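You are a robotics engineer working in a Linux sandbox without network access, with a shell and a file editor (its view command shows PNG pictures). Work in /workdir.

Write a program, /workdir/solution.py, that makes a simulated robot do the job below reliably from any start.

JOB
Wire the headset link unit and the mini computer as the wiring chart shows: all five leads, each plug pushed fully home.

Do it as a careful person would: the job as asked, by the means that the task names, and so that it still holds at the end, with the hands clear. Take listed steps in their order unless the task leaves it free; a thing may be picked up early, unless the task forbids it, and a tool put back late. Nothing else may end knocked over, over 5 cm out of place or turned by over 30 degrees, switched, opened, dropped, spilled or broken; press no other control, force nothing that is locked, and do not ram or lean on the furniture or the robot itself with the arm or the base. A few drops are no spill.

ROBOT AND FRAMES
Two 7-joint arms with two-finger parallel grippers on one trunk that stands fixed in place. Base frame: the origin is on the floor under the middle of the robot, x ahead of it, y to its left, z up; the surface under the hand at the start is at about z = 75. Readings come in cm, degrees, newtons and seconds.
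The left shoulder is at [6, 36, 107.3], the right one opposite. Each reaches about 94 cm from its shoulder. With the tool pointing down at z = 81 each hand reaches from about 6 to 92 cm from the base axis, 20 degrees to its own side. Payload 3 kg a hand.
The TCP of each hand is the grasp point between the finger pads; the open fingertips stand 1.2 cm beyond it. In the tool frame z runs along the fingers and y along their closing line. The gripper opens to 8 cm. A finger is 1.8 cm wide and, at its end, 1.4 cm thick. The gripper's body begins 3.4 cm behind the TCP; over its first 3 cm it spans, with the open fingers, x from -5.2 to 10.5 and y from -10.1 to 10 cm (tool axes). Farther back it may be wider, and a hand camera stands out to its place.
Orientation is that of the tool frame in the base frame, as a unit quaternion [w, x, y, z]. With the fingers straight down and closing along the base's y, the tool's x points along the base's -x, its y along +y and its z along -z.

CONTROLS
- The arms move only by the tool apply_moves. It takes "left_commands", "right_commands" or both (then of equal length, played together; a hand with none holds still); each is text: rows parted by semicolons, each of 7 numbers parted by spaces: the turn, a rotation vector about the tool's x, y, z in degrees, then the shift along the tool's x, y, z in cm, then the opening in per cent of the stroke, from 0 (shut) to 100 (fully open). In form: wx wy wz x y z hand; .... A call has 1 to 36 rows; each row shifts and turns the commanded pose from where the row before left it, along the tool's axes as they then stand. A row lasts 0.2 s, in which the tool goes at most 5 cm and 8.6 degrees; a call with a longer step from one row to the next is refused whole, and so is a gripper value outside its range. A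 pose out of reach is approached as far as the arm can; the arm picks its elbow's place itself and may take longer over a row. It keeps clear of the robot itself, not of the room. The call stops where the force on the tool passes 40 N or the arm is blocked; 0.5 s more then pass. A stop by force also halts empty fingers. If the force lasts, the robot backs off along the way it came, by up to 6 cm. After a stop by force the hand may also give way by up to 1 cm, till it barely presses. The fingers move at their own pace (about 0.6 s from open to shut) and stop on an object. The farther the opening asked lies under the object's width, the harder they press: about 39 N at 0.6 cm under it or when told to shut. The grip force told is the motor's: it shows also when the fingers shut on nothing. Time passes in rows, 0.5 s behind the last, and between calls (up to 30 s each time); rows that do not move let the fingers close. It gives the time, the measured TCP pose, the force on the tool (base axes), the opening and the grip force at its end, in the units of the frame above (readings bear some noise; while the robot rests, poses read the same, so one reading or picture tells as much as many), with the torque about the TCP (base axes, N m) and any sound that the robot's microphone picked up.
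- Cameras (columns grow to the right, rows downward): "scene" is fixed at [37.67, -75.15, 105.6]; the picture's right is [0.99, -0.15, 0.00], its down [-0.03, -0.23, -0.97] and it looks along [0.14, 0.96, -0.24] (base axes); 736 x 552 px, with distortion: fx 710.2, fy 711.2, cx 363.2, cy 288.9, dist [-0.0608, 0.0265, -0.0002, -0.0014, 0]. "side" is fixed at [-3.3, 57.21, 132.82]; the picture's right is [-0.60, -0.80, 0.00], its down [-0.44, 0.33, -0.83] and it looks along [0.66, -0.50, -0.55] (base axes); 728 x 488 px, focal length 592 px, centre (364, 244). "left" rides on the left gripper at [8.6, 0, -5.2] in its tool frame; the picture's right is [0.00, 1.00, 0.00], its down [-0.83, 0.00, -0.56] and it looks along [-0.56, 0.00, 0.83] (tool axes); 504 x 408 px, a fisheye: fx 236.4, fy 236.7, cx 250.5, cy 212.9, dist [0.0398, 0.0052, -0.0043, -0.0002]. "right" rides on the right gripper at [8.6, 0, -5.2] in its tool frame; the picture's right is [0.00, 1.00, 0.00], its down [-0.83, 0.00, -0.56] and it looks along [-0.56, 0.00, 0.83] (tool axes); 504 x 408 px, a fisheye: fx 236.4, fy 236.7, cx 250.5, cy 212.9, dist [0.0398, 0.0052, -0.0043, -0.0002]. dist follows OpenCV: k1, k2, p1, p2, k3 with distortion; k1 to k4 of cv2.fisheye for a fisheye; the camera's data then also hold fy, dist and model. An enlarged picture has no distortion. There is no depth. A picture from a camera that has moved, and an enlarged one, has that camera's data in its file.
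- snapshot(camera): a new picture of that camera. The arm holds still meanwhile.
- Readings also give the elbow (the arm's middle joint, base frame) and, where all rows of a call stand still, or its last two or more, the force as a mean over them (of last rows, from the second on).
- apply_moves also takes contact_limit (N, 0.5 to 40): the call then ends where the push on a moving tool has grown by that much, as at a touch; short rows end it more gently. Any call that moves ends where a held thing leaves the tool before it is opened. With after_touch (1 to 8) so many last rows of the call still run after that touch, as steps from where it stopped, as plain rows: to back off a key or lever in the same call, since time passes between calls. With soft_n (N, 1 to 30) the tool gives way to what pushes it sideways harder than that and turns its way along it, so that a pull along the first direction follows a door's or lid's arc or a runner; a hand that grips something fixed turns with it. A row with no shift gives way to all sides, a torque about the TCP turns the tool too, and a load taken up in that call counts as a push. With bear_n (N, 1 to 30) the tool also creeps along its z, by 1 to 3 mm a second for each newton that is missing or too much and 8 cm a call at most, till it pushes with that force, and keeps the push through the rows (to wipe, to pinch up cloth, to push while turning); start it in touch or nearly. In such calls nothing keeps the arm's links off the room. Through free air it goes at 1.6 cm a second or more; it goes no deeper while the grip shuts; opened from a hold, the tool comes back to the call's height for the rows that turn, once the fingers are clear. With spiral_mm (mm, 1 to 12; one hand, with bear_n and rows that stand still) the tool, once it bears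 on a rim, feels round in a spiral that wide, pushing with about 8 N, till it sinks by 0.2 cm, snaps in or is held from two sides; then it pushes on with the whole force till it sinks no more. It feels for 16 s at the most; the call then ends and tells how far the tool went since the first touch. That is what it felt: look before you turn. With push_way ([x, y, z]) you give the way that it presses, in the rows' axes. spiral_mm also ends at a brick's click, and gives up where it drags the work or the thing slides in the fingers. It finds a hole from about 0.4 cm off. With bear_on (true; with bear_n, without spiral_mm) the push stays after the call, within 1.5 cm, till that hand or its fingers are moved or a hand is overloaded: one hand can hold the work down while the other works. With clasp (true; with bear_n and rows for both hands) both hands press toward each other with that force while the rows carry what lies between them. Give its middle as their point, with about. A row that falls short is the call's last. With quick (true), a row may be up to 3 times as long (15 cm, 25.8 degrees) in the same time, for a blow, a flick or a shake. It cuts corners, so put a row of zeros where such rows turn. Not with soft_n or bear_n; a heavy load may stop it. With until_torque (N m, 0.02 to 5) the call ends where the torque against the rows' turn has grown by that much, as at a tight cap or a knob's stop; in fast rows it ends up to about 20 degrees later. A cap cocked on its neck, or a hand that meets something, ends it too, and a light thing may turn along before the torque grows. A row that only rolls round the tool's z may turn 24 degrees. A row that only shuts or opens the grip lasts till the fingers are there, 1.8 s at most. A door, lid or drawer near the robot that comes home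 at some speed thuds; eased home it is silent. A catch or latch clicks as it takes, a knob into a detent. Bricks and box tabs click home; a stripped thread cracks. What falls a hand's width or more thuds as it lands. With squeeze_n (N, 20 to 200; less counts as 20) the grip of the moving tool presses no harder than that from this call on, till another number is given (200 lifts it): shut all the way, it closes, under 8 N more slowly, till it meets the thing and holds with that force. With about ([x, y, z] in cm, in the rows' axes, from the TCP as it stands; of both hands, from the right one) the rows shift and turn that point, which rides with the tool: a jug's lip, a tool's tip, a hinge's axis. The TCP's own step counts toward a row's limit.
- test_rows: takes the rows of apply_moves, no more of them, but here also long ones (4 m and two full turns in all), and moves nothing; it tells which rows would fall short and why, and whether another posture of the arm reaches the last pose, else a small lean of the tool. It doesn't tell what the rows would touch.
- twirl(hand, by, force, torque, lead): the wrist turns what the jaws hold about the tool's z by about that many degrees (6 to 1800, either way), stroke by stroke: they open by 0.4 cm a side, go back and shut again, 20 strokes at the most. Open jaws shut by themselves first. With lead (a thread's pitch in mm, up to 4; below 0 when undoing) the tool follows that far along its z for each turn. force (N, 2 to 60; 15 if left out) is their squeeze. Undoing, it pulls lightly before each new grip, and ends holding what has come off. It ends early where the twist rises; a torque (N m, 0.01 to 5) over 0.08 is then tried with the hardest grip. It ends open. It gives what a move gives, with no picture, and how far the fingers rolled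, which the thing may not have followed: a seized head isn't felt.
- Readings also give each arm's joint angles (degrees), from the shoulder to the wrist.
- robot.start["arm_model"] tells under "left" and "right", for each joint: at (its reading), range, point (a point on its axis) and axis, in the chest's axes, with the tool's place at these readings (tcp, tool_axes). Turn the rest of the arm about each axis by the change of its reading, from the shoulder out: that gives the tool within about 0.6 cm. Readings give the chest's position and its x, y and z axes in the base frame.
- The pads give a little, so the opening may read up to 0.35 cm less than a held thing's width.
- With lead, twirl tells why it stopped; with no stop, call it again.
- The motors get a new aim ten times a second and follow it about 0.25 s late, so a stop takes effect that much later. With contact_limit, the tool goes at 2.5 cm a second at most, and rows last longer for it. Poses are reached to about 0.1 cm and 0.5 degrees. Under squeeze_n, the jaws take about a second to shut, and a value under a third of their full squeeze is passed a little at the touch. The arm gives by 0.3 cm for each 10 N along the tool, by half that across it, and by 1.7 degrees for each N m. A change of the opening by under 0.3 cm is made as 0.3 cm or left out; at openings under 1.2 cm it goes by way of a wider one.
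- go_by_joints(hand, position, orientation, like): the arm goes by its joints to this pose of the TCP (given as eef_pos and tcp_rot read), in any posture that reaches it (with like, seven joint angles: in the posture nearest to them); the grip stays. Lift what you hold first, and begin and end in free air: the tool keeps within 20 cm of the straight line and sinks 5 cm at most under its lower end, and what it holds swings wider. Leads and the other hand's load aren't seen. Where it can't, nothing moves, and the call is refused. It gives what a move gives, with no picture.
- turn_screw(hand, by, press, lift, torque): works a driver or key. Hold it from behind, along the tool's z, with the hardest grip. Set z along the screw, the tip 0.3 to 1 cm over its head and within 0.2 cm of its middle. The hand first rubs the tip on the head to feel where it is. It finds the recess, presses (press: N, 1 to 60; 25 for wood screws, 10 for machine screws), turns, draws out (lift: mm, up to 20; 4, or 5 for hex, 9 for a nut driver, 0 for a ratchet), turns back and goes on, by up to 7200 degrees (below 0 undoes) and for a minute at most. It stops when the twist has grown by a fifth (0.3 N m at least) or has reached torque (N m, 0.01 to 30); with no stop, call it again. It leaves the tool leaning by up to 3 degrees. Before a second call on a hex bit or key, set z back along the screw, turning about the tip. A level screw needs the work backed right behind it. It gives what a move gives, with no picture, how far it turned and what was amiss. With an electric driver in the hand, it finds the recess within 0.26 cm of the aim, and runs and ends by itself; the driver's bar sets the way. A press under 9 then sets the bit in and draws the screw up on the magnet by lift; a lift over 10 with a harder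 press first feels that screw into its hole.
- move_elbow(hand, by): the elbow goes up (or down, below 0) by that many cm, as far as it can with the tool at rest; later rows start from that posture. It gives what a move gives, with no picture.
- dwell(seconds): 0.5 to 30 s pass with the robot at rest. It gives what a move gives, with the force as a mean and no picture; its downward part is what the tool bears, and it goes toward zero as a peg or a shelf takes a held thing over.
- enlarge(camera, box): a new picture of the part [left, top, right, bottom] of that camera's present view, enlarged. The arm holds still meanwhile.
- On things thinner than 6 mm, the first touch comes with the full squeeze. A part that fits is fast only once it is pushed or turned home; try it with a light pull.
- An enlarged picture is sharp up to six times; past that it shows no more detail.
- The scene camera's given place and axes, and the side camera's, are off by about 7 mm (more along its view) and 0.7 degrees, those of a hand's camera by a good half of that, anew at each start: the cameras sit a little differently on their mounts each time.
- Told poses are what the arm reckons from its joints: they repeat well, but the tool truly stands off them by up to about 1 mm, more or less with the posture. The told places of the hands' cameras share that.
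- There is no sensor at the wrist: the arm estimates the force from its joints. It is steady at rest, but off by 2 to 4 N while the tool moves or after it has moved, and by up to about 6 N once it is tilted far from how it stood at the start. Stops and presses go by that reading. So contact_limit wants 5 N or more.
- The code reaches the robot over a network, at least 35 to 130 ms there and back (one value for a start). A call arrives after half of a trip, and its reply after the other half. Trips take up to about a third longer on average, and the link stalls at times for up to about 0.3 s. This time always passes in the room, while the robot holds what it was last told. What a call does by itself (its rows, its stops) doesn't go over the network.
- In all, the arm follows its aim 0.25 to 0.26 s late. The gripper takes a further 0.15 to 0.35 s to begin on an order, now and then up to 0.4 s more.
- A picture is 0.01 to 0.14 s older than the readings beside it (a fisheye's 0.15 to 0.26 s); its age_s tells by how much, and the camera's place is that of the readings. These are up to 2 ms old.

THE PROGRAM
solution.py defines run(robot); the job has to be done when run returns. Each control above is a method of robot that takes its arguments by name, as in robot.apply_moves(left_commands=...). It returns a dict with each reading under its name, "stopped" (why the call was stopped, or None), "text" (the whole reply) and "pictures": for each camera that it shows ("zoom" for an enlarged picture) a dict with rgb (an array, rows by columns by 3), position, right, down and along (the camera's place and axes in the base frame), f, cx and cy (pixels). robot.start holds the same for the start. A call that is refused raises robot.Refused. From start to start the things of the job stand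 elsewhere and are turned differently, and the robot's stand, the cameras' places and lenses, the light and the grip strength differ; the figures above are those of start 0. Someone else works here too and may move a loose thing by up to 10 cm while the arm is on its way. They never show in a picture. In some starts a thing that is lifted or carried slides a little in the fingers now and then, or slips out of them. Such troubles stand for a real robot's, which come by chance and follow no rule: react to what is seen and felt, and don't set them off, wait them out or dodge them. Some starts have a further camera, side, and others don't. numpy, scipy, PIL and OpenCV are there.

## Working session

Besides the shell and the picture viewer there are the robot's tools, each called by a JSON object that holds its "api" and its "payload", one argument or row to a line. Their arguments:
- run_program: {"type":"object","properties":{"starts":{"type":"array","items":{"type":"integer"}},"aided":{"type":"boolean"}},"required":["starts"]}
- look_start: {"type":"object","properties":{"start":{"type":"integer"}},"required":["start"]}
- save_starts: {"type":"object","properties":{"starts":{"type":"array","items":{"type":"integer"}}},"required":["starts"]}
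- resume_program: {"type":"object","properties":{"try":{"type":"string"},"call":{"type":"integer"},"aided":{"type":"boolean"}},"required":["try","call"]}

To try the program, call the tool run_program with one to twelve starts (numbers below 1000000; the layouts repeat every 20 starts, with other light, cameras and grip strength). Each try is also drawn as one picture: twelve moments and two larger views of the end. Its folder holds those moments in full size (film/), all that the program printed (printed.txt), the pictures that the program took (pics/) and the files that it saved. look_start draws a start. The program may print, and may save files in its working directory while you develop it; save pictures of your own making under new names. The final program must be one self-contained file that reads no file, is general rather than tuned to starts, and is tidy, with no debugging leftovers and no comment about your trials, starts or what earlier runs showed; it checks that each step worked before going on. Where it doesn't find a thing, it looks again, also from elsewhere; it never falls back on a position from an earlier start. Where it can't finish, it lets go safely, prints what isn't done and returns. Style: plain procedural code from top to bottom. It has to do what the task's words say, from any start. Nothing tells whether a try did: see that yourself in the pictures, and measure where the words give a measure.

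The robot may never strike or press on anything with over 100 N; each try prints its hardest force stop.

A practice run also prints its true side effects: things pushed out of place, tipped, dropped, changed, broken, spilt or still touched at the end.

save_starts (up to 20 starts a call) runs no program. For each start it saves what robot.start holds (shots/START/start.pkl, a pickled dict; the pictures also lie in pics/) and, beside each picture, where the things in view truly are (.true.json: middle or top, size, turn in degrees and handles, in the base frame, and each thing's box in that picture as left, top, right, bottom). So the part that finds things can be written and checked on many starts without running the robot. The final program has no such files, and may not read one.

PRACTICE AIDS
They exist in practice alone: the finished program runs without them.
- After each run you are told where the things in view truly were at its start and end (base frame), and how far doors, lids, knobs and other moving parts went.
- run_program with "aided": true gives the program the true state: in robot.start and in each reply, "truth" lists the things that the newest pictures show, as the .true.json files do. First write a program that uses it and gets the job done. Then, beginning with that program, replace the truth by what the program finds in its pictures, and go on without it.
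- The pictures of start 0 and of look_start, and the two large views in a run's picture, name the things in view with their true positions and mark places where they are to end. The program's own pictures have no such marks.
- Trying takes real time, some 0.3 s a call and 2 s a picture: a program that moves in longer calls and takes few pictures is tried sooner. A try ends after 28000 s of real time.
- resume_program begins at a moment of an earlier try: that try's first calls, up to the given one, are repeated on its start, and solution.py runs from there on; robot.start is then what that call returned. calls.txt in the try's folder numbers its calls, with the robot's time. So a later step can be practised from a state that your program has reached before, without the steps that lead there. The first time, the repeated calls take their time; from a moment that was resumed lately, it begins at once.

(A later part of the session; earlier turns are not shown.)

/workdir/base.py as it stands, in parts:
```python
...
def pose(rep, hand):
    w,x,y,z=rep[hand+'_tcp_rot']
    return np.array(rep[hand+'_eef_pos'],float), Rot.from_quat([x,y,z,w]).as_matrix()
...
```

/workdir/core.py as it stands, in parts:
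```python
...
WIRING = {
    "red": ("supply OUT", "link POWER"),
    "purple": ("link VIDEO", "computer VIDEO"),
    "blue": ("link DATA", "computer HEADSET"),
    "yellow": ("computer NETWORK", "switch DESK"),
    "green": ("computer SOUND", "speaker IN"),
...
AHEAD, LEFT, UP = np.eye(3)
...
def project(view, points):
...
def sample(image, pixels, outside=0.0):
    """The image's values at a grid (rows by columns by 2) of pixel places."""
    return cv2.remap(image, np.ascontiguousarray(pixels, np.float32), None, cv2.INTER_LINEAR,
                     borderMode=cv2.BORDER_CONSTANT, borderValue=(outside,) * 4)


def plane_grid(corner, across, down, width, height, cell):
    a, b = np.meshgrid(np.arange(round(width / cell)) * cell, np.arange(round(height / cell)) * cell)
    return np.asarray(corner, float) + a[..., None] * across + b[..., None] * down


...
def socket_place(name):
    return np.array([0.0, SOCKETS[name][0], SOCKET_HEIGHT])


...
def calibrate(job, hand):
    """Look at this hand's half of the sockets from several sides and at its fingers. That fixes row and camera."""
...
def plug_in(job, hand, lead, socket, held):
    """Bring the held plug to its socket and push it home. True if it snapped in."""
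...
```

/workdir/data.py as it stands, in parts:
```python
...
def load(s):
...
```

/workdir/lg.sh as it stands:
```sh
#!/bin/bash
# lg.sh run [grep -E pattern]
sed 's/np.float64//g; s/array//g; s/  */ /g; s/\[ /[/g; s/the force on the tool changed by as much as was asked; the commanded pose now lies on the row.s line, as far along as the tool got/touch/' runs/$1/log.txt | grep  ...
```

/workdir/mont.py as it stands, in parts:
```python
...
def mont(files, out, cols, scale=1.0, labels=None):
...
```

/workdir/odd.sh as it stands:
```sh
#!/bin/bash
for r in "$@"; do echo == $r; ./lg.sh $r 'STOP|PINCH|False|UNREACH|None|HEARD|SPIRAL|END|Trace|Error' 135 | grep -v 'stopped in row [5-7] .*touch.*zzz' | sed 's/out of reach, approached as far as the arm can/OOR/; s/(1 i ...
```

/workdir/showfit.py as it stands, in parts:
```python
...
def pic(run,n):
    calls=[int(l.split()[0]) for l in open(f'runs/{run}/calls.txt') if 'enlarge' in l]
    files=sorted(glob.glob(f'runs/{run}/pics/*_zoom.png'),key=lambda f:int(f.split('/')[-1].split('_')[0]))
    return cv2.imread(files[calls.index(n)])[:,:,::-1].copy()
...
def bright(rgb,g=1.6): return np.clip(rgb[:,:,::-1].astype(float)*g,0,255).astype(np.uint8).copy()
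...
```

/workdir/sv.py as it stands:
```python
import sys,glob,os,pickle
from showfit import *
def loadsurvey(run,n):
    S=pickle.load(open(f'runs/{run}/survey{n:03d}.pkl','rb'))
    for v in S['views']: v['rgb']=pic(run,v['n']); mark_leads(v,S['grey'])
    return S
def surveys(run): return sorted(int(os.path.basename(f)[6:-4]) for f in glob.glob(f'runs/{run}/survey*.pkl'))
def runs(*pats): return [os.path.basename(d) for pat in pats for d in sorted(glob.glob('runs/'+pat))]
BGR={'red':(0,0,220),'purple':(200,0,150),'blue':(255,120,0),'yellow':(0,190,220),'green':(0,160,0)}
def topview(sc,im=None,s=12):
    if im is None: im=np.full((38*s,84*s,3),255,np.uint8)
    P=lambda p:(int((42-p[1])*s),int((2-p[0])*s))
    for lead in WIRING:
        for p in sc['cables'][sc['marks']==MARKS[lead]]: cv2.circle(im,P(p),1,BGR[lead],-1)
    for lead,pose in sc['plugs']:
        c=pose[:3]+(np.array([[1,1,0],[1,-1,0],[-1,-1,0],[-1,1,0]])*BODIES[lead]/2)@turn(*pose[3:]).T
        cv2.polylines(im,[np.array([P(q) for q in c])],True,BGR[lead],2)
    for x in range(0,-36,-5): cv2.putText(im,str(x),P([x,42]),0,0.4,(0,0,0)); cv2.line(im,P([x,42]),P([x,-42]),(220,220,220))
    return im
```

View /workdir/v/b.png

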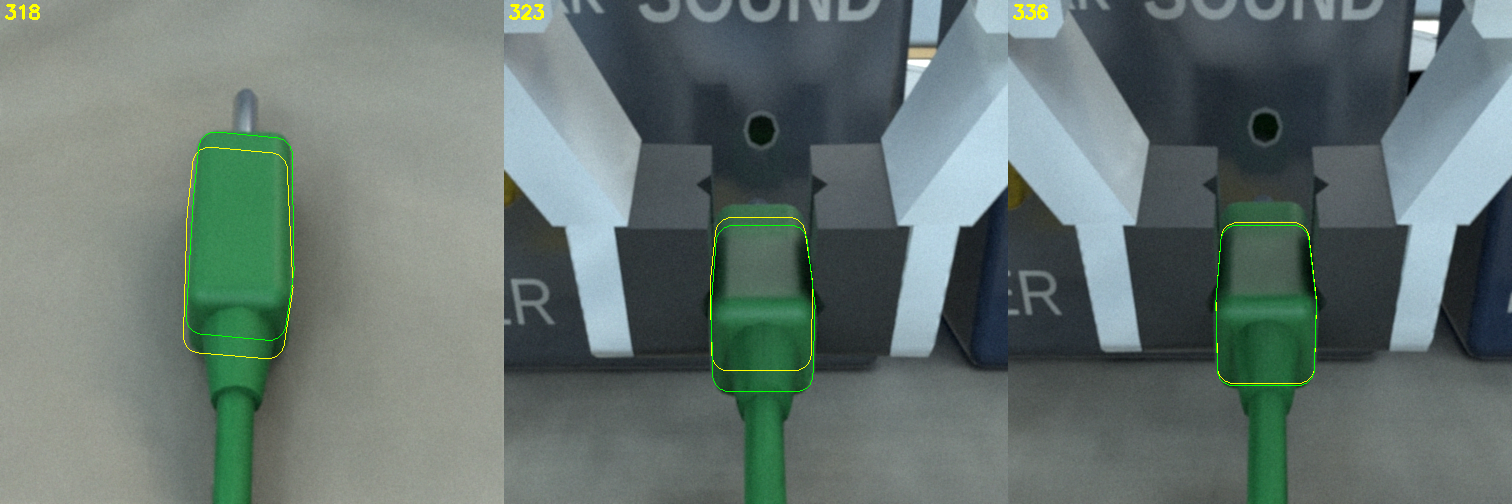

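```bash
cd /workdir && cat > t_y.py <<'E'
from sv import *
# rectified top views (plane z=4.8) of sitting plugs through the surveys
ims=[];lab=[]
for run,y0,ns in (('014_start5',15,None),('014_start15',7,None)):
    for n in surveys(run):
        S=pickle.load(open(f'runs/{run}/survey{n:03d}.pkl','rb'))
        lead='purple' if run.endswith('t5') else 'blue'
        if not S['scene']['sitting'][lead]: continue
        vs=S['views']; v=min(vs,key=lambda v:abs(v['place'][1]-y0)+v['place'][0]*-0.3); v['rgb']=pic(run,v['n'])
        im=bright(sample(v['rgb'],project(v,plane_grid([1,y0+9,4.4],-LEFT,-AHEAD,18,14,0.05))),1.5)
        for s in WIRING[lead]: c=int((y0+9-socket_place(s)[1])/0.05); im[::4,np.clip(c,0,359)]=255
        ims.append(im); lab.append(run[9:]+':%d'%n)
mont(ims[:16],'v/a.png',4,1,lab)
E
python3 t_y.py; ./lg.sh 014_start15 . 150 | grep -A9 'plan.*\(DATA\|HEADSET\)' | grep -v 'survey\|order' | head -30
```

```text
 241.4 #173 plan link DATA (([-8.1, -1.6, 1.6, 17.1, 18. , 0. ]), (3.4), (1.1), True)
 246.1 #175 near [-0.04 0.02 -0. -0.65 -0.24 -0.03] support 0.92
 251.7 #178 take True [-0.09 -0.02 -0.12] 1.72 1.8 -69 -68 120 121 76 37 21
 255.6 #180 held [-0.02 0. -0.01 -0.01 0.2 -0.46]
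 255.6 #180 socket link DATA [-0.04 0. ] width 1.72
 265.3 #190 push 0.54:0 0.16:4 0.16:8 0.08:12 0.35:8* 0.10:15 -0.00:23 F [4. -0. 1.] -82 -58 118 131 89 33 -27
 265.3 #190 plug_in link DATA True
 280.4 #199 state blue in [0.06] [-5.3 -7. 0.6 -21.4 -0. -4.5] todo ['computer HEADSET']
 280.4 #200 plan computer HEADSET (([-6.1, -6.7, 1.6, -21.4, 18. , 0. ]), (3.4), (1.2), True)
 286.2 #202 near [-0.05 0.06 -0. -0.09 -0.19 0.01] support 0.96
 291.8 #205 take True [-0.02 -0.11 -0.03] 1.72 1.8 -78 -62 127 114 84 31 -26
 295.0 #207 held [-0. -0.01 -0. 0.01 0.18 0.06]
 295.0 #207 socket computer HEADSET [-0.01 0.02] width 1.72
 304.8 #217 push 0.60:0 0.16:4 0.14:9 0.13:14 0.30:9* 0.11:14 0.00:22 F [1. 0. 0.] -79 -61 119 120 78 34 -8
 304.8 #217 plug_in computer HEADSET True
 319.9 #226 state blue in [0.09 0.32] todo []
```

View /workdir/v/a.png

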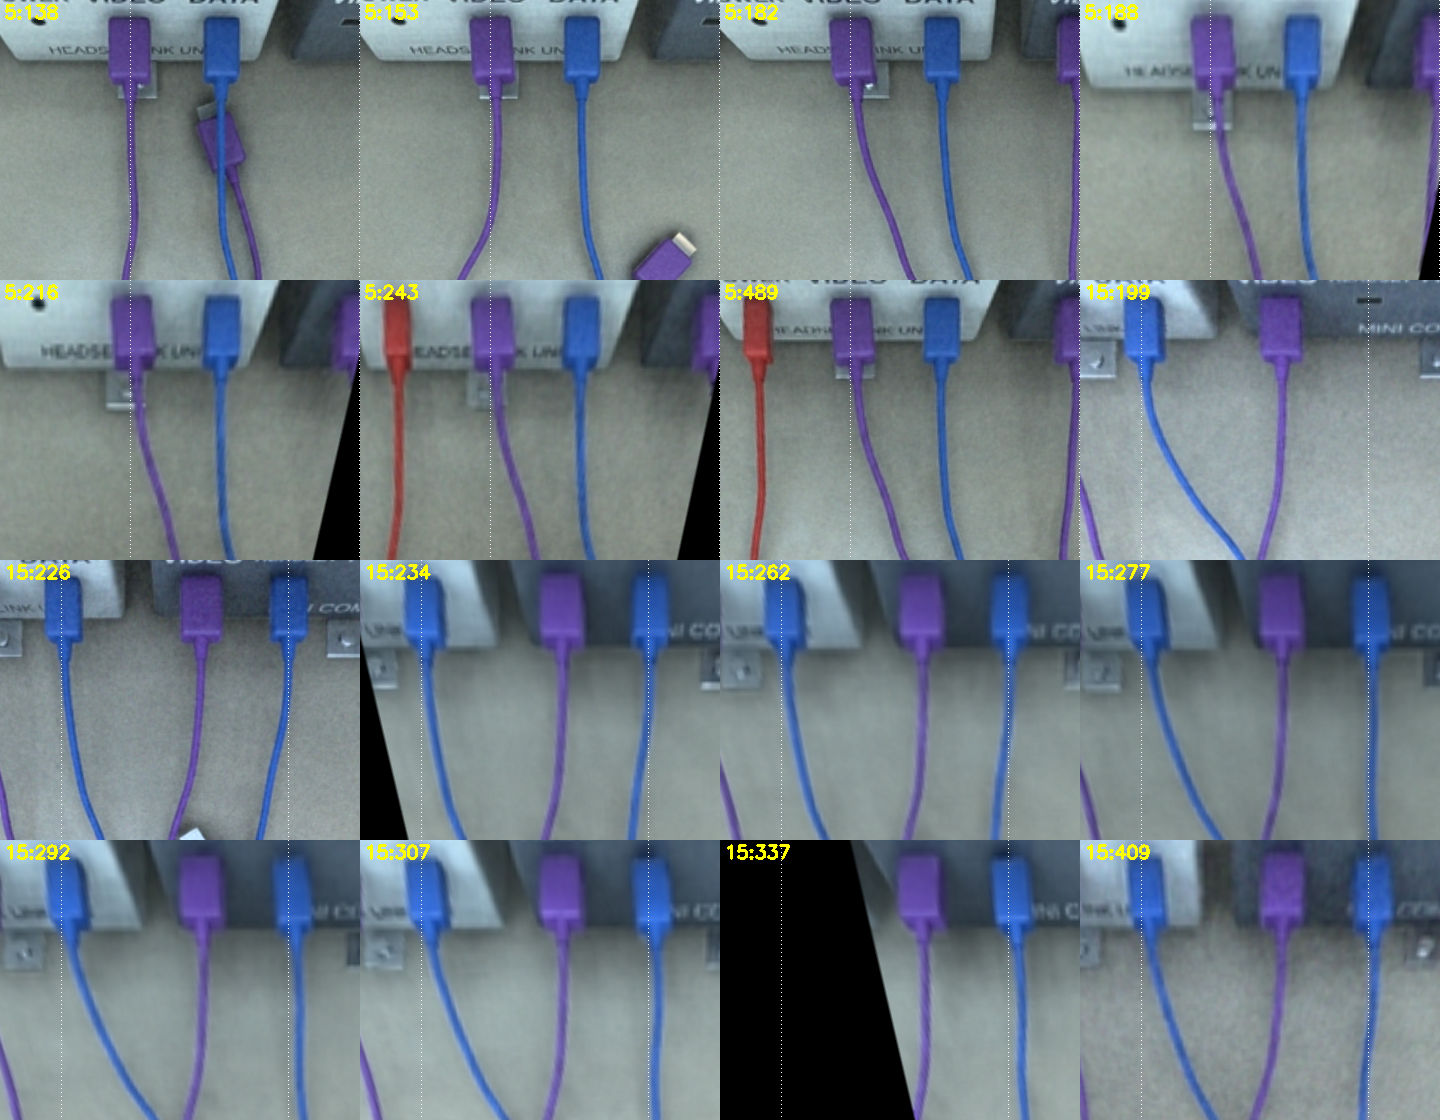

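```bash
cd /workdir && ./lg.sh 014_start2 'order|state|plan|PINCH|STOP|False|None|plug_in|UNREA' 150 | sed 's/stopped in row//; s/PINCH {.pose.: /PINCH/' | head -120
```

```text
 56.4 #43 order ('red', 'blue', 'purple', 'yellow', 'green') 21
 67.8 #51 state red in [] [-11.7 28.3 0.7 2.9 -7.2 5.2] [-11.5 22.1 0.7 1.6 -6.9 -5.2] todo ['supply OUT', 'link POWER']
 67.8 #52 plan supply OUT (([-12.4, 28.3, 1.5, 2.9, 10.8, 0. ]), (2.9), (1.2), True)
 91.5 #71 plug_in supply OUT True
 106.3 #80 state red in [0.06] [-10.4 21.4 0.5 -40.2 -0.8 -1.2] todo ['link POWER']
 106.3 #81 plan link POWER (([-11. , 21.9, 1.6, -40.2, 18. , 0. ]), (2.9), (1.2), True)
 129.7 #99 plug_in link POWER True
 148.1 #110 state red in [0.07 -0.08] todo []
 148.1 #110 order ('blue', 'purple', 'yellow', 'green') 21
 154.2 #116 state blue in [] [-12.3 1.9 0.5 8. -6.2 -2.3] [-13.3 8. 0.6 12.8 -3.6 -0.3] todo ['link DATA', 'computer HEADSET']
 154.2 #117 plan link DATA (([-13.8, 7.9, 1.6, 12.8, 24. , 0. ]), (3.4), (-1.4), False)
 154.2 #118 plan computer HEADSET (([-12.4, 1.9, 1.3, 8. , 0. , 0. ]), (3.4), (0.73), True)
 175.4 #135 plug_in computer HEADSET True
 190.6 #144 state blue in [0.23] [-12. 9.9 0.5 39.5 -1.2 0.6] todo ['link DATA']
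 190.6 #145 plan link DATA (([-13.2, 8.9, 1.6, 39.5, 29. , 0. ]), (2.8), (-1.21), False)
 190.6 #145 PINCH([-19.84, 0.71, 1.25, 70.25, 0. , 0. ]), 'opening': (2.0), 'score': (0.6799999999999999), 'way': ([-0.34, -0.94, -0.03])}
 218.9 #159 state blue in [0.1] [-17.8 4.6 0.7 74.3 2.3 -1.5] todo ['link DATA']
 218.9 #160 plan link DATA (([-18.1, 3.6, 1.6, 74.3, 29. , 0. ]), (3.4), (-1.67), False)
 218.9 #160 PINCH([-19.02, 0.32, 1.25, 74.43, 0. , 0. ]), 'opening': (2.0), 'score': (1.3199999999999998), 'way': ([-0.27, -0.96, -0.01])}
 251.7 #176 state blue in [0.21] [-21.1 1.8 0.6 68. 3.3 -0.3] todo ['link DATA']
 251.7 #177 plan link DATA (([-21.4, 1. , 1.6, 68. , 18. , 0. ]), (3.4), (1.2), True)
 276.0 #194 plug_in link DATA True
 290.7 #203 state blue in [0.09 0.24] todo []
 290.7 #203 order ('purple', 'yellow', 'green') 0
 297.9 #209 state purple in [] [-8. 16. 0.7 28. -0.9 3.4] [-4.6 10.7 0.6 29.9 -0.8 -0.4] todo ['computer VIDEO', 'link VIDEO']
 297.9 #210 plan computer VIDEO (([-5.7, 10.2, 1.6, 3.9, 18. , 0. ]), (3.8), (-2.85), False)
 297.9 #211 plan link VIDEO (([-8.3, 16.2, 1.4, 28. , 6. , 0. ]), (3.3), (-1.87), False)
 297.9 #211 order ('yellow', 'green') 0
 309.9 #219 state yellow in [] [-12.2 -8.8 0.8 23.5 -1.2 -1.4] [-10.1 -14.6 0.8 19.9 -2.6 -2.7] todo ['switch DESK', 'computer NETWORK']
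 309.9 #220 plan switch DESK (([-10.9, -14.8, 1.6, 19.9, 18. , 0. ]), (3.2), (1.2), True)
 332.7 #238 plug_in switch DESK True
 347.4 #247 state yellow in [0.] [-11.8 -8.6 0.7 39.8 0.7 -2. ] todo ['computer NETWORK']
 347.4 #248 plan computer NETWORK (([-12.4, -9.1, 1.6, 39.8, 18. , 0. ]), (3.2), (1.2), True)
 371.5 #267 plug_in computer NETWORK True
 386.1 #276 state yellow in [0.01 -0.02] todo []
 393.7 #282 state green in [] [-17.7 -29.3 0.7 -9. -2.2 -5.3] [-16.9 -22.2 0.7 -8.1 -2.2 5.7] todo ['computer SOUND', 'speaker IN']
 393.7 #283 plan computer SOUND (([-17.7, -22.1, 1.6, -8.1, 18. , 0. ]), (2.8), (1.2), True)
 418.2 #302 plug_in computer SOUND True
 432.8 #311 state green in [-0.06] [-16.7 -28.9 0.6 -73.4 -2.3 -4.3] todo ['speaker IN']
 432.8 #312 plan speaker IN (([-17.1, -27.5, 1.6, -73.4, 29. , 0. ]), (2.8), (0.95), True)
 458.9 #331 plug_in speaker IN True
 476.9 #342 state green in [-0.07 0.15] todo []
 486.9 #350 state purple in [] [-7.9 16. 0.6 28.2 -3.3 0.5] [-4.5 10.8 0.6 29.9 -2.1 1.5] todo ['computer VIDEO', 'link VIDEO']
 486.9 #351 plan computer VIDEO (([-5.6, 10.2, 1.6, 16.9, 18. , 0. ]), (3.6), (-2.37), False)
 486.9 #352 plan link VIDEO (([-8.1, 15.9, 1.4, 28.2, 6. , 0. ]), (2.6), (-1.84), False)
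 486.9 #352 PINCH([-11. , 7.19, 1.25, 30.4 , 0. , 0. ]), 'opening': (2.0), 'score': (1.0799999999999998), 'way': ([-0.86, -0.51, -0.02])}
 504.3 #360 STOP left  5 (left hand): touch [-16.33 5.74 10.03 1.54 0.46 0.34] goal [-16.79 5.62 22. 0.47 0. 0. ] F [8. 1.79 -3. ] -79 -
 508.2 #362 STOP left  5 (left hand): touch [-15.4 6.29 11.54 32.84 1.23 -1.92] goal [-16.33 5.74 22. 35. 0. 0. ] F [14.4 4.68 -5.6 ] -7
 514.2 #364 STOP left  10 (left hand): touch [-15.69 6.19 15.68 -34.51 -0.74 -0.71] goal [-15.4 6.29 22. -35. 0. 0. ] F [5.3 2.09 -4.9 ]
 541.8 #372 state purple in [] [-8.1 16. 0.7 21.4 -1.9 -4.1] [-9.4 5.9 0.7 2.4 -2.3 -5.3] todo ['link VIDEO', 'computer VIDEO']
 541.8 #373 plan link VIDEO (([-8.3, 15.9, 1.4, 21.4, 6. , 0. ]), (3.7), (0.82), True)
 549.9 #377 STOP left  7 (left hand): touch [-8.47 15.82 2.43 21.75 6.39 0.41] goal [-8.28 15.89 1.44 21.44 6. 0. ] F [0.9 0.1 -0.3] -24
 549.9 #377 take False [-0.19 -0.07 0.99] 2.77 2.1 -24 32 35 135 -61 24 86
 573.7 #387 state purple in [] [-8.8 7.1 0.8 4.5 -1.5 -2.3] [-7.6 13.9 1.1 5.9 -1.2 1.1] todo ['link VIDEO', 'computer VIDEO']
 573.7 #388 plan link VIDEO (([-8.2, 13.8, 1.6, 5.9, 16.8, 0. ]), (3.7), (1.16), True)
 587.3 #395 held None
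 587.3 #395 plug_in link VIDEO False
 607.8 #407 state purple in [] [-8.4 7. 0.6 -7.9 -1.7 0.5] [-6.5 14.1 0.7 5.7 -8.6 0.8] todo ['link VIDEO', 'computer VIDEO']
 607.8 #408 plan link VIDEO (([-7.1, 14. , 1.5, 5.7, 9.4, 0. ]), (3.7), (-2.38), False)
 607.8 #409 plan computer VIDEO (([-9.2, 7.1, 1.6, -7.9, 18. , 0. ]), (3.7), (0.98), True)
 630.1 #426 plug_in computer VIDEO True
 644.8 #435 state purple in [0.09] [-6.1 14.4 0.5 -3.2 -9.5 2.2] todo ['link VIDEO']
 644.8 #436 plan link VIDEO (([-6.7, 14.5, 1.5, -3.2, 8.5, 0. ]), (3.7), (-2.39), False)
 644.8 #436 PINCH([-13.24, 14.58, 1.25, 5.79, 0. , 0. ]), 'opening': (1.3), 'score': (0.8001698479900287), 'way': ([-0.99, -0.1 , -0. ])}
 672.1 #450 state purple in [-0.02] [-13.4 17.9 0.7 43.1 -1.1 2.8] todo ['link VIDEO']
 672.1 #451 plan link VIDEO (([-13.9, 17.4, 1.5, 43.1, 12. , 0. ]), (3.7), (1.03), True)
 682.3 #455 STOP left  7 (left hand): touch [-14.1 17.29 1.39 43.27 12.07 -0.1 ] goal [-13.82 17.48 1.51 43.13 12. 0. ] F [0. 0.2 1.1] -
 696.7 #468 plug_in link VIDEO True
 714.6 #479 state purple in [0.05 0.09] todo []
 722.5 #485 state red in [0.05 -0.19] todo []
 722.5 #485 state purple in [0.01 0.09] todo []
 722.5 #485 state blue in [] [-16. 11.4 0.7 168.8 -1.6 4.6] [-9.7 -0.4 0.8 -85.6 -10.9 -8.6] todo ['link DATA', 'computer HEADSET']
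 732.8 #493 state yellow in [0.03 -0.01] todo []
 732.8 #493 state green in [-0.04 0.16] todo []
 743.4 #501 state blue in [] [-16. 11.4 0.7 169.6 3.1 -6.5] [-9.7 -0.3 0.9 -86.2 -12.5 -5.6] todo ['link DATA', 'computer HEADSET']
 743.4 #502 UNREACHABLE [-15. 11. 2. 170. 18. 0.]
 743.4 #503 UNREACHABLE [-15. 11. 2. 170. 12. 0.]
 743.4 #504 UNREACHABLE [-15. 11. 1. 170. 6. 0.]
 743.4 #505 UNREACHABLE [-15. 11. 2. 170. 24. 0.]
 743.4 #506 UNREACHABLE [-15. 11. 1. 170. 0. 0.]
 743.4 #507 UNREACHABLE [-15. 12. 2. 157. 12. 0.]
 743.4 #508 plan link DATA (([-14.9, 11.3, 1.5, 182.6, 12. , 0. ]), (2.8), (0.14), False)
 743.4 #509 plan computer HEADSET (([-10.1, 0.1, 1.4, -112.2, -6.5, 0. ]), (4.2), (-2.07), False)
 743.4 #509 PINCH([-5.81, 12.76, 3.12, -88.25, 0. , 0. ]), 'opening': (4.145156466669578), 'score': (0.22451564666695772), 'way': ([0.73, 0.
 754.3 #512 STOP left  7 (left hand): touch [-5.76 12.7 4.06 -88.12 0.17 0.48] goal [-5.81 12.76 3.12 -88.25 0. 0. ] F [-4.3 2.8 6.8] -1
 754.3 #512 take False [0.05 -0.06 0.93] 4.09 0.37 -119 -34 143 128 43 30 -98
 771.8 #522 state blue in [] [-16. 11.4 0.7 169.7 4.5 -6.5] [-9.7 -0.3 0.9 -86.2 -11.5 -4.5] todo ['link DATA', 'computer HEADSET']
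 771.8 #523 UNREACHABLE [-15. 11. 2. 170. 12. 0.]
 771.8 #524 UNREACHABLE [-15. 11. 2. 170. 18. 0.]
 771.8 #525 UNREACHABLE [-15. 11. 1. 170. 6. 0.]
 771.8 #526 UNREACHABLE [-15. 11. 2. 170. 24. 0.]
 771.8 #527 UNREACHABLE [-15. 11. 1. 170. 0. 0.]
 771.8 #528 plan link DATA (([-14.9, 11.3, 1.5, 182.7, 12. , 0. ]), (2.8), (0.2), False)
 771.8 #529 plan computer HEADSET (([-10.1, 0.4, 1.5, -112.2, -11.5, 0. ]), (4.2), (-2.7), False)
 771.8 #529 PINCH([-4.7 , 14.46, 2.66, -91.34, 0. , 0. ]), 'opening': (2.8393537846789973), 'score': (0.2783504399456642), 'way': ([0.4 , 0.
 782.0 #532 STOP left  6 (left hand): touch [-4.73 14.36 4.05 -91.36 0.16 0.49] goal [-4.7 14.46 2.66 -91.34 0. 0. ] F [-0.6 1.8 -0.2] -
 782.0 #532 take False [-0.03 -0.11 1.39] 2.86 0.37 -115 -38 136 127 50 34 -107
 798.8 #542 state blue in [] [-16. 11.4 0.6 169.2 2.4 -6.4] [-9.7 -0.4 0.8 -86.7 -9.7 -5.8] todo ['link DATA', 'computer HEADSET']
 798.8 #543 UNREACHABLE [-15. 11. 2. 169. 18. 0.]
 798.8 #544 UNREACHABLE [-15. 11. 2. 169. 12. 0.]
 798.8 #545 UNREACHABLE [-15. 11. 1. 169. 6. 0.]
 798.8 #546 UNREACHABLE [-15. 11. 2. 169. 24. 0.]
 798.8 #547 UNREACHABLE [-15. 11. 1. 169. 0. 0.]
 798.8 #548 UNREACHABLE [-15. 11. 2. 156. 12. 0.]
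 798.8 #549 plan link DATA (([-14.9, 11.3, 1.5, 182.2, 12. , 0. ]), (2.8), (0.15), False)
 798.8 #550 plan computer HEADSET (([-10.1, 0.4, 1.5, -112.7, -9.7, 0. ]), (4.2), (-2.86), False)
 798.8 #550 PINCH([-5.2 , 13.58, 3.22, -99.59, 0. , 0. ]), 'opening': (2.1393537846789976), 'score': (0.31893537846789977), 'way': ([0.57, 0
 809.6 #553 STOP left  7 (left hand): touch [-5.16 13.5 4.08 -99.47 -0.03 0.32] goal [-5.2 13.58 3.22 -99.59 0. 0. ] F [0.6 0.5 3.2] -11
 809.6 #553 take False [0.04 -0.08 0.86] 2.14 0.37 -112 -39 134 127 52 35 -115
 826.6 #563 state blue in [] [-16. 11.4 0.6 169.4 3.2 -5.7] [-9.7 -0.4 0.9 -86.4 -10.4 -6.2] todo ['link DATA', 'computer HEADSET']
 826.6 #564 UNREACHABLE [-15. 11. 2. 169. 18. 0.]
 826.6 #565 UNREACHABLE [-15. 11. 2. 169. 12. 0.]
 826.6 #566 UNREACHABLE [-15. 11. 1. 169. 6. 0.]
 826.6 #567 UNREACHABLE [-15. 11. 2. 169. 24. 0.]
 826.6 #568 UNREACHABLE [-15. 11. 1. 169. 0. 0.]
 826.6 #569 UNREACHABLE [-15. 11. 2. 156. 12. 0.]
 826.6 #570 plan link DATA (([-14.8, 11.3, 1.6, 182.4, 18. , 0. ]), (2.8), (0.15), False)
 826.6 #571 plan computer HEADSET (([-10.1, 0.4, 1.5, -112.4, -10.4, 0. ]), (4.2), (-2.69), False)
 834.0 #572 STOP left ['left hand out of reach, approached as far as the arm can: row 21 (row 21: joint 2, 7 at its end (1 is at the shoulder); short 
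 845.4 #579 state blue in [] [-16. 11.4 0.7 170. 4. -7.1] [-9.7 -0.4 0.9 -86.5 -13.8 -0.4] todo ['link DATA', 'computer HEADSET']
```

```bash
cd /workdir && cat > t_t.py <<'E'
from sv import *
# t_t.py run y0 n...   top views of the middle picture of each survey
run=sys.argv[1]; y0=float(sys.argv[2]); ns=list(map(int,sys.argv[3:])) or surveys(run); ims=[]
for n in ns:
    S=pickle.load(open(f'runs/{run}/survey{n:03d}.pkl','rb')); v=S['views'][1]; v['rgb']=pic(run,v['n'])
    ims.append(bright(sample(v['rgb'],project(v,plane_grid([4,y0+15,1],-LEFT,-AHEAD,30,32,0.1))),1.4))
mont(ims,'v/a.png',5,1,ns)
E
python3 t_t.py 014_start2 10 116 144 159 176 203 209 350 372 387 407 435 450 479 501 522
```

```text
(no output)
```

View /workdir/v/a.png

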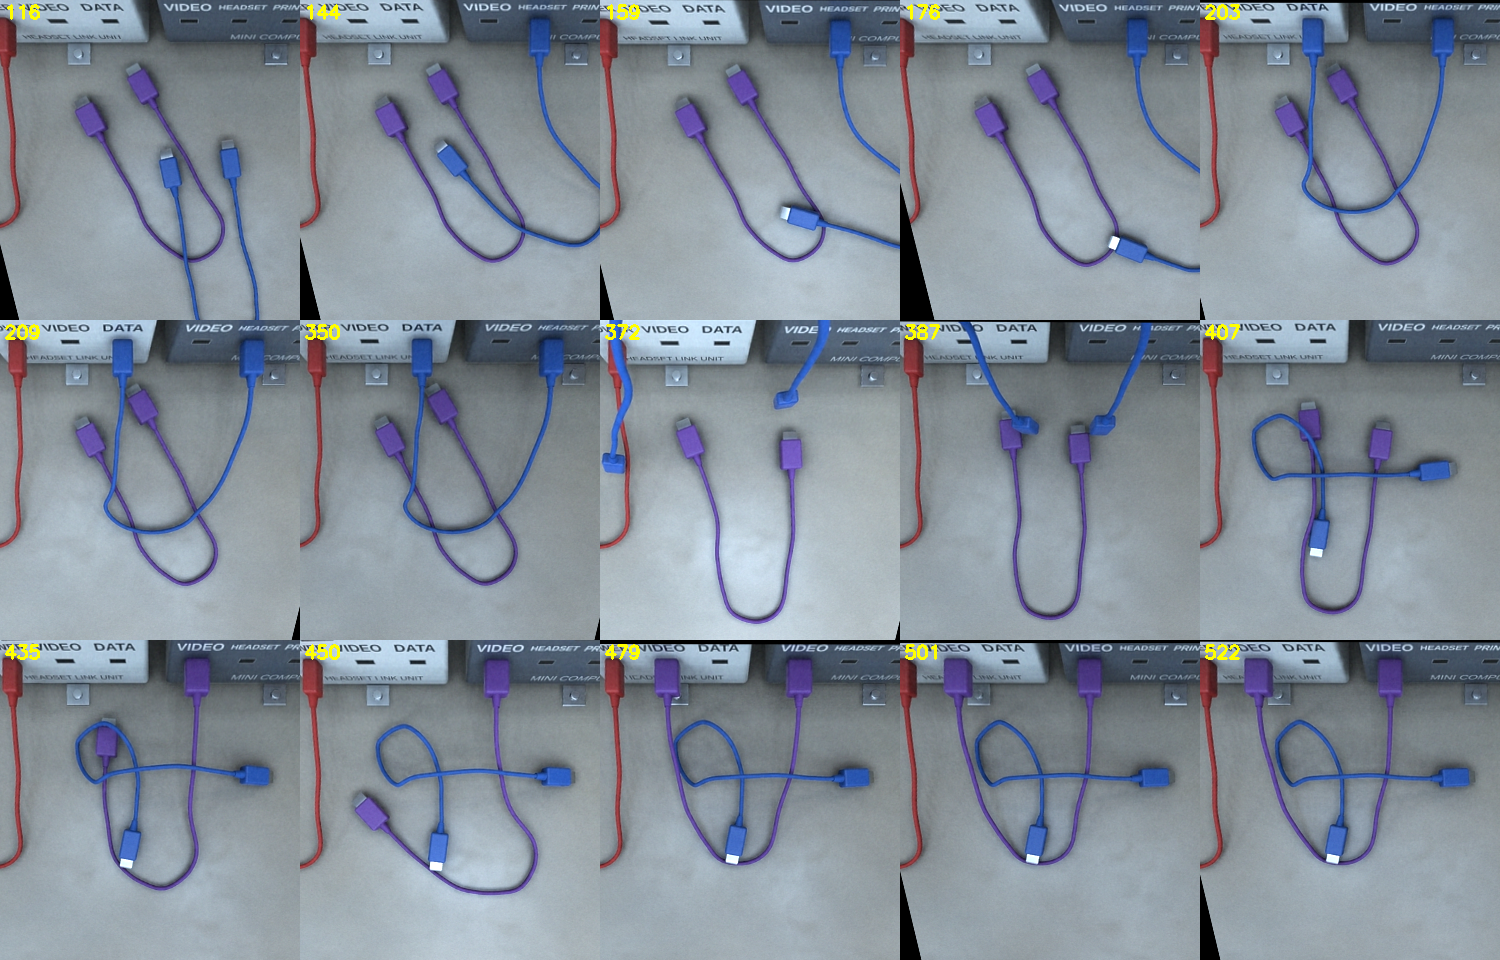

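```bash
cd /workdir && cat > brief.sh <<'E'
#!/bin/bash
# brief.sh run...: only what is irregular
for r in "$@"; do echo "== $r $(./lg.sh $r 'order' | head -1 | cut -d'(' -f2)"; ./lg.sh $r 'plan.*False|plan.*None|PINCH|STOP|take False|held None|plug_in.*False|UNREA|HEARD|END|Error|calibrate.*False' 400 | sed -E 's/stopped in row//; s/PINCH \{.pose.: /PINCH/; s/ \((left|right) hand\)//; s/; the commanded pose is now the measured one//; s/\(the readings are from after the stop\)//; s/the force on the tool passed its limit at/FORCE/; s/it sank and bears again, or is held from two sides/spiral/; s/out of reach, approached as far as the arm can/OOR/; s/\(1 is at the shoulder\)//; s/([0-9]\.[0-9]{2})[0-9]+/\1/g; s/[][()]//g; s/, / /g' | cut -c1-${W:-140} | awk '/UNREACH/{u++;next}{print}END{if(u)print "  unreachable x" u}'; done
E
chmod +x brief.sh; ./brief.sh 014_start{1,3,4,7,13,15}
```

```text
== 014_start1 'purple', 'red', 'blue', 'yellow', 'green') 29
 47.1 #32 STOP right 'right hand OOR: row 6 row 6: joint 6 7 at its end ; short by 1.1 cm and 5.0 degrees' -5.49 -20.5 16.86 20.63 25.15 0.1
 49.1 #33 STOP right 'right hand OOR: row 7 row 7: joint 6 7 at its end ; short by 0.6 cm and 1.0 degrees' -7.21 -20.55 18.96 20.85 25.57 -0
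 50.9 #34 STOP right 'right hand OOR: row 6 row 6: joint 6 7 at its end ; short by 0.1 cm and 5.0 degrees' -7.29 -20.67 14.83 24. 21.76 -0.1
 52.2 #35 STOP right 'right hand OOR: row 4 row 4: joint 6 7 at its end ; short by 0.6 cm and 1.0 degrees' -7.83 -20.67 16.07 24.22 22.04 -0
 54.0 #36 STOP right 'right hand OOR: row 6 row 6: joint 6 7 at its end ; short by 0.1 cm and 5.0 degrees' -7.87 -20.71 11.96 17.66 20.26 -0
 55.4 #37 STOP right 'right hand OOR: row 4 row 4: joint 6 7 at its end ; short by 0.7 cm and 1.0 degrees' -8.16 -20.75 13.3 17.88 20.67 -0.
 56.7 #38 STOP right 'right hand OOR: row 4 row 4: joint 6 7 at its end ; short by 0.1 cm and 3.0 degrees' -8.25 -20.78 11.9 25.74 18.53 -0.
 58.1 #39 STOP right 'right hand OOR: row 4 row 4: joint 6 7 at its end ; short by 0.7 cm and 1.0 degrees' -8.53 -20.88 13.08 25.66 18.95 -0
 59.5 #40 STOP right 'right hand OOR: row 4 row 4: joint 6 7 at its end ; short by 0.1 cm and 5.0 degrees' -8.74 -20.94 11.9 20.55 18.82 -0.
 60.8 #41 STOP right 'right hand OOR: row 4 row 4: joint 6 7 at its end ; short by 0.7 cm and 1.0 degrees' -8.87 -20.99 13.13 20.46 19.53 -0
 62.0 #42 STOP right 'right hand OOR: row 3 row 3: joint 6 7 at its end ; short by 0.2 cm and 3.0 degrees' -9.05 -21.16 11.8 19.04 18.89 -0.
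 62.8 #43 STOP right 'right hand OOR: row 1 row 1: joint 6 7 at its end ; short by 3.2 cm and 1.0 degrees' -9.22 -21.14 12.73 19.03 19.74 -0
 257.7 #190 plan link DATA -8.7 3.6 1.6 43.2 29.  0.  3.5 0.28 False
 293.8 #218 plan link DATA -6.9 6.3 1.6 6.4 22.5 0.  3.4 -2.35 False
 293.8 #218 PINCH-14.22 4.95 1.25 15.02 0.  0.  'opening': 1.3 'score': 0.92 'way': -0.97 -0.26 -0.01}
 319.6 #233 plan link DATA -11.6 7.2 1.6 28.4 18.  0.  3.4 -2.35 False
 319.6 #233 PINCH-15.5  4.85 1.25 31.49 0.  0.  'opening': 2.0 'score': 1.24 'way': -0.85 -0.52 -0. }
 346.2 #248 plan link DATA -16.6 5.4 1.6 44.  18.  0.  3.4 1.08 False
 346.2 #248 PINCH-18.88 3.1  1.25 46.55 0.  0.  'opening': 2.0 'score': 1.31 'way': -0.69 -0.73 0.03}
 382.5 #267 STOP left  7: touch -21.58 3.63 1.48 58.78 17.98 0.06 goal -21.68 3.68 1.57 58.78 18. 0.  F -3.1 -0.21 -0.1  -68 -66 119 120 59 
 511.1 #364 STOP right 'right hand OOR: row 5 row 5: joint 6 at its end ; short by 0.3 cm and 0.0 degrees' -23.4 -17.64 5.13 1.04 28.96 0.21
 511.1 #364 take False -1.62 0.04 3.5  2.8 1.2 63 26 -35 166 1 -33 32
 520.3 #367 STOP right 'right hand OOR: row 3 row 3: joint 5 6 at its end ; short by 2.2 cm and 0.0 degrees' -25.25 -17.75 29.7 1.16 28.96 0
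 641.3 #455 END real 593
== 014_start3 'purple', 'red', 'blue', 'green', 'yellow') 0
 488.5 #337 STOP right  7: touch -14.31 -2.96 1.45 60.95 17.88 -0.23 goal -14.32 -2.86 1.57 60.83 18. 0.  F -0.4 -1.1 0.  -74 -61 117 134 10
 548.0 #378 END real 542
  unreachable x4
== 014_start4 'blue', 'purple', 'red', 'yellow', 'green') 18
 227.8 #139 plug_in computer HEADSET False
 429.9 #277 STOP left  7: touch -15.57 21.94 1.47 -62.8 18.01 0.09 goal -15.37 22.14 1.57 -62.75 18. 0.  F -2. 1.1 1.6 -76 -69 110 157 117 7
 585.8 #396 STOP right 'right hand OOR: row 5 row 5: the arm would meet the other arm; short by 0.5 cm and 3.0 degrees' -13.28 -30.84 21.14 
 587.7 #398 STOP right 'right hand OOR: row 2 row 2: the arm would meet the other arm; short by 2.9 cm and 0.0 degrees' -13.28 -30.85 25.77 
 595.6 #406 plan computer SOUND -17.3 -14.3 1.6 7.4 18.  0.  2.8 -2.35 False
 595.6 #406 PINCH-20.79 -15.36 1.25 27.1  0.  0.  'opening': 2.0 'score': 1.31 'way': -0.89 -0.46 -0.01}
 693.9 #470 END real 752
  unreachable x3
== 014_start7 'red', 'purple', 'blue', 'yellow', 'green') 26
 48.4 #32 STOP right 'right hand OOR: row 6 row 6: joint 6 7 at its end ; short by 1.1 cm and 5.0 degrees' -5.41 -20.59 16.81 20.61 25.25 0.
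 50.4 #33 STOP right 'right hand OOR: row 7 row 7: joint 6 7 at its end ; short by 0.6 cm and 1.0 degrees' -7.16 -20.59 19.04 20.76 25.99 0.
 52.2 #34 STOP right 'right hand OOR: row 6 row 6: joint 6 7 at its end ; short by 0.1 cm and 5.0 degrees' -7.19 -20.62 14.93 23.77 22.06 -0
 53.6 #35 STOP right 'right hand OOR: row 4 row 4: joint 6 7 at its end ; short by 0.6 cm and 1.0 degrees' -7.79 -20.64 16.28 23.68 22.66 -0
 55.4 #36 STOP right 'right hand OOR: row 6 row 6: joint 6 7 at its end ; short by 0.1 cm and 5.0 degrees' -7.87 -20.67 12.1 16.95 20.44 -0.
 56.8 #37 STOP right 'right hand OOR: row 4 row 4: joint 6 7 at its end ; short by 0.7 cm and 1.0 degrees' -8.12 -20.79 13.39 17.13 21.14 -0
 58.4 #38 STOP right 'right hand OOR: row 5 row 5: joint 6 7 at its end ; short by 0.2 cm and 3.0 degrees' -8.39 -20.86 11.87 28.16 17.92 -0
 59.8 #39 STOP right 'right hand OOR: row 4 row 4: joint 6 7 at its end ; short by 0.7 cm and 1.0 degrees' -8.58 -20.92 13.13 28.67 18.65 -0
 61.2 #40 STOP right 'right hand OOR: row 4 row 4: joint 6 7 at its end ; short by 0.1 cm and 5.0 degrees' -8.74 -20.96 11.77 22.59 18.16 -0
 62.4 #41 STOP right 'right hand OOR: row 3 row 3: joint 6 7 at its end ; short by 0.6 cm and 1.0 degrees' -8.97 -21.08 12.66 22.53 18.85 -0
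 63.4 #42 STOP right 'right hand OOR: row 2 row 2: joint 6 7 at its end ; short by 0.1 cm and 4.0 degrees' -8.99 -21.11 11.84 21.56 18.25 -0
 64.2 #43 STOP right 'right hand OOR: row 1 row 1: joint 6 7 at its end ; short by 3.2 cm and 1.0 degrees' -9.13 -21.18 12.76 21.59 18.95 -0
 221.3 #157 plan computer VIDEO -16.8 2.6 1.4 -49.1 6.  0.  3.7 1.0 False
 221.3 #157 PINCH-20.3  7.2  1.25 -60.07 0.  0.  'opening': 2.0 'score': 1.16 'way': -0.5  0.86 -0.07}
 250.0 #172 plan computer VIDEO -22.7 5.7 1.4 -74.7 6.  0.  3.7 -2.29 False
 250.0 #172 PINCH-23.8  9.91 1.25 -76.12 0.  0.  'opening': 2.0 'score': 1.31 'way': -0.24 0.97 0.01}
 260.3 #175 STOP left  7: touch -23.9 9.81 1.33 -76.1 -0.16 0.02 goal -23.8 9.91 1.25 -76.12 0. 0.  F -1.3 1.4 0.9 -97 -34 144 135 51 25 -72
 279.8 #187 plan computer VIDEO -23.6 12.2 1.6 -69.5 18.  0.  3.7 -2.35 False
 279.8 #187 PINCH-24.85 15.73 1.25 -71.6  0.  0.  'opening': 2.0 'score': 1.31 'way': -0.31 0.94 -0.1 }
 290.4 #190 STOP left  7: FORCE 40 N  -24.86 15.76 1.33 -71.83 0.16 -0.03 goal -24.85 15.73 1.25 -71.6 0. 0.  F -1. -0.1 0.7 -98 -31 143 142
 309.6 #202 plan computer VIDEO -25.3 18.1 1.6 -65.1 26.9 0.  3.7 -2.31 False
 320.3 #206 STOP left  7: touch -25.33 18.2 2.01 -65.09 26.65 0.13 goal -25.22 18.01 1.63 -65.1 26.92 0.  F -1.5 1.2 4.  11 24 22 140 131 8 
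 320.3 #206 take False -0.11 0.18 0.38 3.67 2.1 11 24 22 140 131 8 -165
 337.3 #217 plan computer VIDEO -25.1 17.4 1.6 -73.8 18.  0.  3.7 -2.36 False
 347.9 #221 STOP left  7: touch -24.94 17.51 1.97 -73.9 18.04 0.32 goal -24.98 17.34 1.57 -73.79 18. 0.  F -0.4 0.1 1.4 -9 30 44 152 46 -11 
 347.9 #221 take False 0.04 0.17 0.4  3.67 2.1 -9 30 44 152 46 -11 -92
 365.0 #232 plan computer VIDEO -25.  17.5 1.6 -74.2 24.  0.  3.7 -2.4 False
 376.0 #236 STOP left  7: touch -24.85 17.6 2. -74.29 24.02 0.38 goal -24.89 17.44 1.61 -74.19 24. 0.  F -0.8 1.3 2.9 1 28 35 139 115 1 -159
 376.0 #236 take False 0.04 0.16 0.39 3.67 2.1 1 28 35 139 115 1 -159
 393.1 #247 plan computer VIDEO -24.9 17.2 1.5 -74.8 12.  0.  3.7 -2.41 False
 403.8 #251 STOP left  7: touch -24.7 17.02 1.78 -74.87 11.8 0.06 goal -24.78 17.01 1.51 -74.79 12. 0.  F 0.2 1.7 4.  6 24 21 153 -6 -4 -44
 447.3 #280 take False 0. 0.02 -0.01 0.29 1.8 -106 -62 126 88 59 70 18
 488.2 #308 plan computer HEADSET -10.  9.2 1.4 122.8 4.2 0.  4.6 -3.45 False
 488.2 #309 plan link DATA -11.  14.4 1.8 89.8 14.7 0.  3.4 -2.32 False
 588.6 #381 plan computer SOUND None
 588.6 #381 plan speaker IN None
 602.6 #392 plan link DATA -10.  9.8 1.4 121.2 2.8 0.  3.5 -2.24 False
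 602.6 #393 plan computer HEADSET -6.  3.3 3.  -16.9 28.4 0.  4.6 -3.37 False
 602.6 #393 PINCH None
 615.4 #398 take False -0.12 -0.2 0.25 0.32 1.8 -89 -71 115 108 75 62 112
 632.8 #408 plan computer HEADSET -15.7 13.4 1.6 125.2 18.  0.  2.3 -1.51 False
 632.8 #409 plan link DATA -11.6 15.2 1.6 90.3 18.  0.  3.9 -2.67 False
 632.8 #409 PINCH-8.27 3.66 4.09 89.33 0.  0.  'opening': 2.83 'score': 0.17 'way': 0.37 -0.82 0.43}
 643.0 #412 STOP left  7: touch -8.14 3.49 4.55 89.53 0.16 -0.65 goal -8.27 3.66 4.09 89.33 0. 0.  F -1.8 1.2 1.7 -92 -67 117 101 70 60 88
 643.0 #412 take False 0.13 -0.18 0.46 2.81 0.37 -92 -67 117 101 70 60 88
 657.9 #421 plan computer HEADSET -15.8 13.6 1.3 125.  0.  0.  2.8 -1.65 False
 657.9 #422 plan link DATA -11.5 14.9 1.5 90.3 12.  0.  2.8 -0.45 False
 657.9 #422 PINCH None
 669.6 #426 STOP left  7: touch -15.7 13.76 2.15 124.65 0.15 0.21 goal -15.85 13.68 1.35 124.95 0. 0.  F 0.5 2.5 3.8 -82 -62 116 124 78 55 1
 669.6 #426 take False 0.14 0.07 0.8  2.84 1.8 -82 -62 116 124 78 55 109
 685.7 #435 plan computer HEADSET -15.8 14.1 1.4 122.3 6.  0.  3.0 -2.12 False
 685.7 #436 plan link DATA -11.3 14.9 1.5 90.4 12.  0.  2.8 -0.31 False
 685.7 #436 PINCH None
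 697.0 #440 STOP left  6: touch -15.71 14.01 2.41 122.48 5.99 0.28 goal -15.75 14.2 1.43 122.29 6. 0.  F -1.8 1.5 4.5 -84 -61 117 122 69 56 
 697.0 #440 take False 0.04 -0.19 0.97 3.02 1.8 -84 -61 117 122 69 56 112
 713.1 #449 plan computer HEADSET -16.2 13.8 1.4 121.8 6.  0.  2.3 -2.33 False
 713.1 #450 plan link DATA -11.2 14.6 1.6 103.  24.  0.  2.3 -0.12 False
 713.1 #450 PINCH None
 724.5 #454 STOP left  6: touch -16.09 13.94 2.53 121.56 6.46 0.19 goal -16.22 13.93 1.44 121.8 6. 0.  F -1.7 1.6 5.2 -83 -61 117 122 68 56 
 724.5 #454 take False 0.12 0.01 1.09 2.23 1.8 -83 -61 117 122 68 56 112
 740.6 #464 plan computer HEADSET -16.  13.7 1.6 122.4 18.  0.  2.3 -2.35 False
 740.6 #465 plan link DATA -11.2 14.6 1.4 89.1 6.  0.  3.3 -0.14 False
 740.6 #465 PINCH None
 837.1 #527 plan computer SOUND None
 837.1 #527 plan speaker IN None
 837.1 #527 PINCH-13.77 -20.85 1.25 -6.55 0.  0.  'opening': 2.0 'score': 1.31 'way': -0.99 0.11 -0.09}
 974.8 #621 END real 923
  unreachable x1
== 014_start13 'red', 'purple', 'blue', 'yellow', 'green') 20
 167.8 #122 plan link VIDEO -17.2 9.  1.6 5.6 29.  0.  3.7 -1.31 False
 250.5 #185 plan link DATA -8.2 5.2 1.6 -22.6 18.  0.  3.4 -2.42 False
 287.3 #212 plan link DATA -6.4 6.2 1.6 -19.8 18.  0.  3.4 -2.35 False
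 287.3 #212 PINCH-19.02 6.52 1.26 29.52 0.  0.  'opening': 2.0 'score': 0.52 'way': -0.87 -0.49 0.01}
 561.9 #405 END real 550
== 014_start15 'red', 'purple', 'blue', 'yellow', 'green') 0
 165.2 #118 STOP left  7: touch -13.28 8.59 1.46 -4.63 17.96 0.06 goal -13.17 8.8 1.57 -4.37 18. 0.  F 0.49 2.2 0.9  -66 -57 123 139 101 28 
 373.3 #263 plan computer NETWORK -15.1 4.9 1.5 57.9 12.  0.  4.4 -1.58 False
 373.3 #263 PINCH-18.99 1.88 1.25 55.  0.  0.  'opening': 2.0 'score': 1.24 'way': -0.57 -0.82 -0.08}
 387.2 #268 STOP right  12: touch -22.46 -0.16 1.9 30.43 0.8 -0.1  goal -24.31 -0.89 1.65 23.14 0. 0.  F 6.2 0.71 0.1  -55 -55 117 136 80 46
 403.2 #278 plan computer NETWORK -15.2 3.  1.5 75.1 9.7 0.  3.3 -1.28 False
 403.2 #278 PINCH-17.55 -0.51 1.25 59.66 0.  0.  'opening': 2.0 'score': 1.31 'way': -0.5  -0.86 -0.1 }
 417.0 #283 STOP right  11: touch -20.71 -2.2 1.66 32.32 -0.08 0.14 goal -22.76 -3.49 1.65 19.66 0. 0.  F 5.9 2. 0.8 -66 -45 125 137 72 38 -
 432.8 #293 plan computer NETWORK -17.1 1.8 1.6 61.9 29.  0.  3.2 -2.12 False
 432.8 #293 PINCH-18.68 -1.21 1.25 62.28 0.  0.  'opening': 2.0 'score': 1.31 'way': -0.46 -0.88 -0.1 }
 443.3 #296 STOP right  7: FORCE 40 N  -18.86 -1.25 1.2 61.9 -0.57 -0.06 goal -18.68 -1.21 1.25 62.28 0. 0.  F 0.3 0.1 -0.1 -80 -38 137 135 
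 628.9 #419 END real 626
```

```bash
cd /workdir && python3 - <<'E'
from sv import *
for r in ('014_start7','014_start15','014_start1'): print(surveys(r))
E
python3 t_t.py 014_start7 9 $(python3 -c "
from sv import *
print(*[n for n in surveys('014_start7') if 110<n<470][:15])")
```

```text
[21, 56, 64, 94, 121, 130, 156, 171, 186, 201, 216, 231, 246, 274, 289, 295, 301, 307, 319, 347, 375, 381, 391, 407, 420, 434, 448, 462, 491, 517, 527, 541, 573, 603, 611, 619]
[21, 43, 51, 79, 107, 113, 140, 166, 172, 199, 226, 234, 262, 277, 292, 307, 337, 343, 372, 401, 409, 417]
[21, 56, 64, 90, 118, 124, 152, 180, 189, 217, 232, 247, 262, 289, 299, 326, 354, 360, 374, 403, 435, 443, 453]
```

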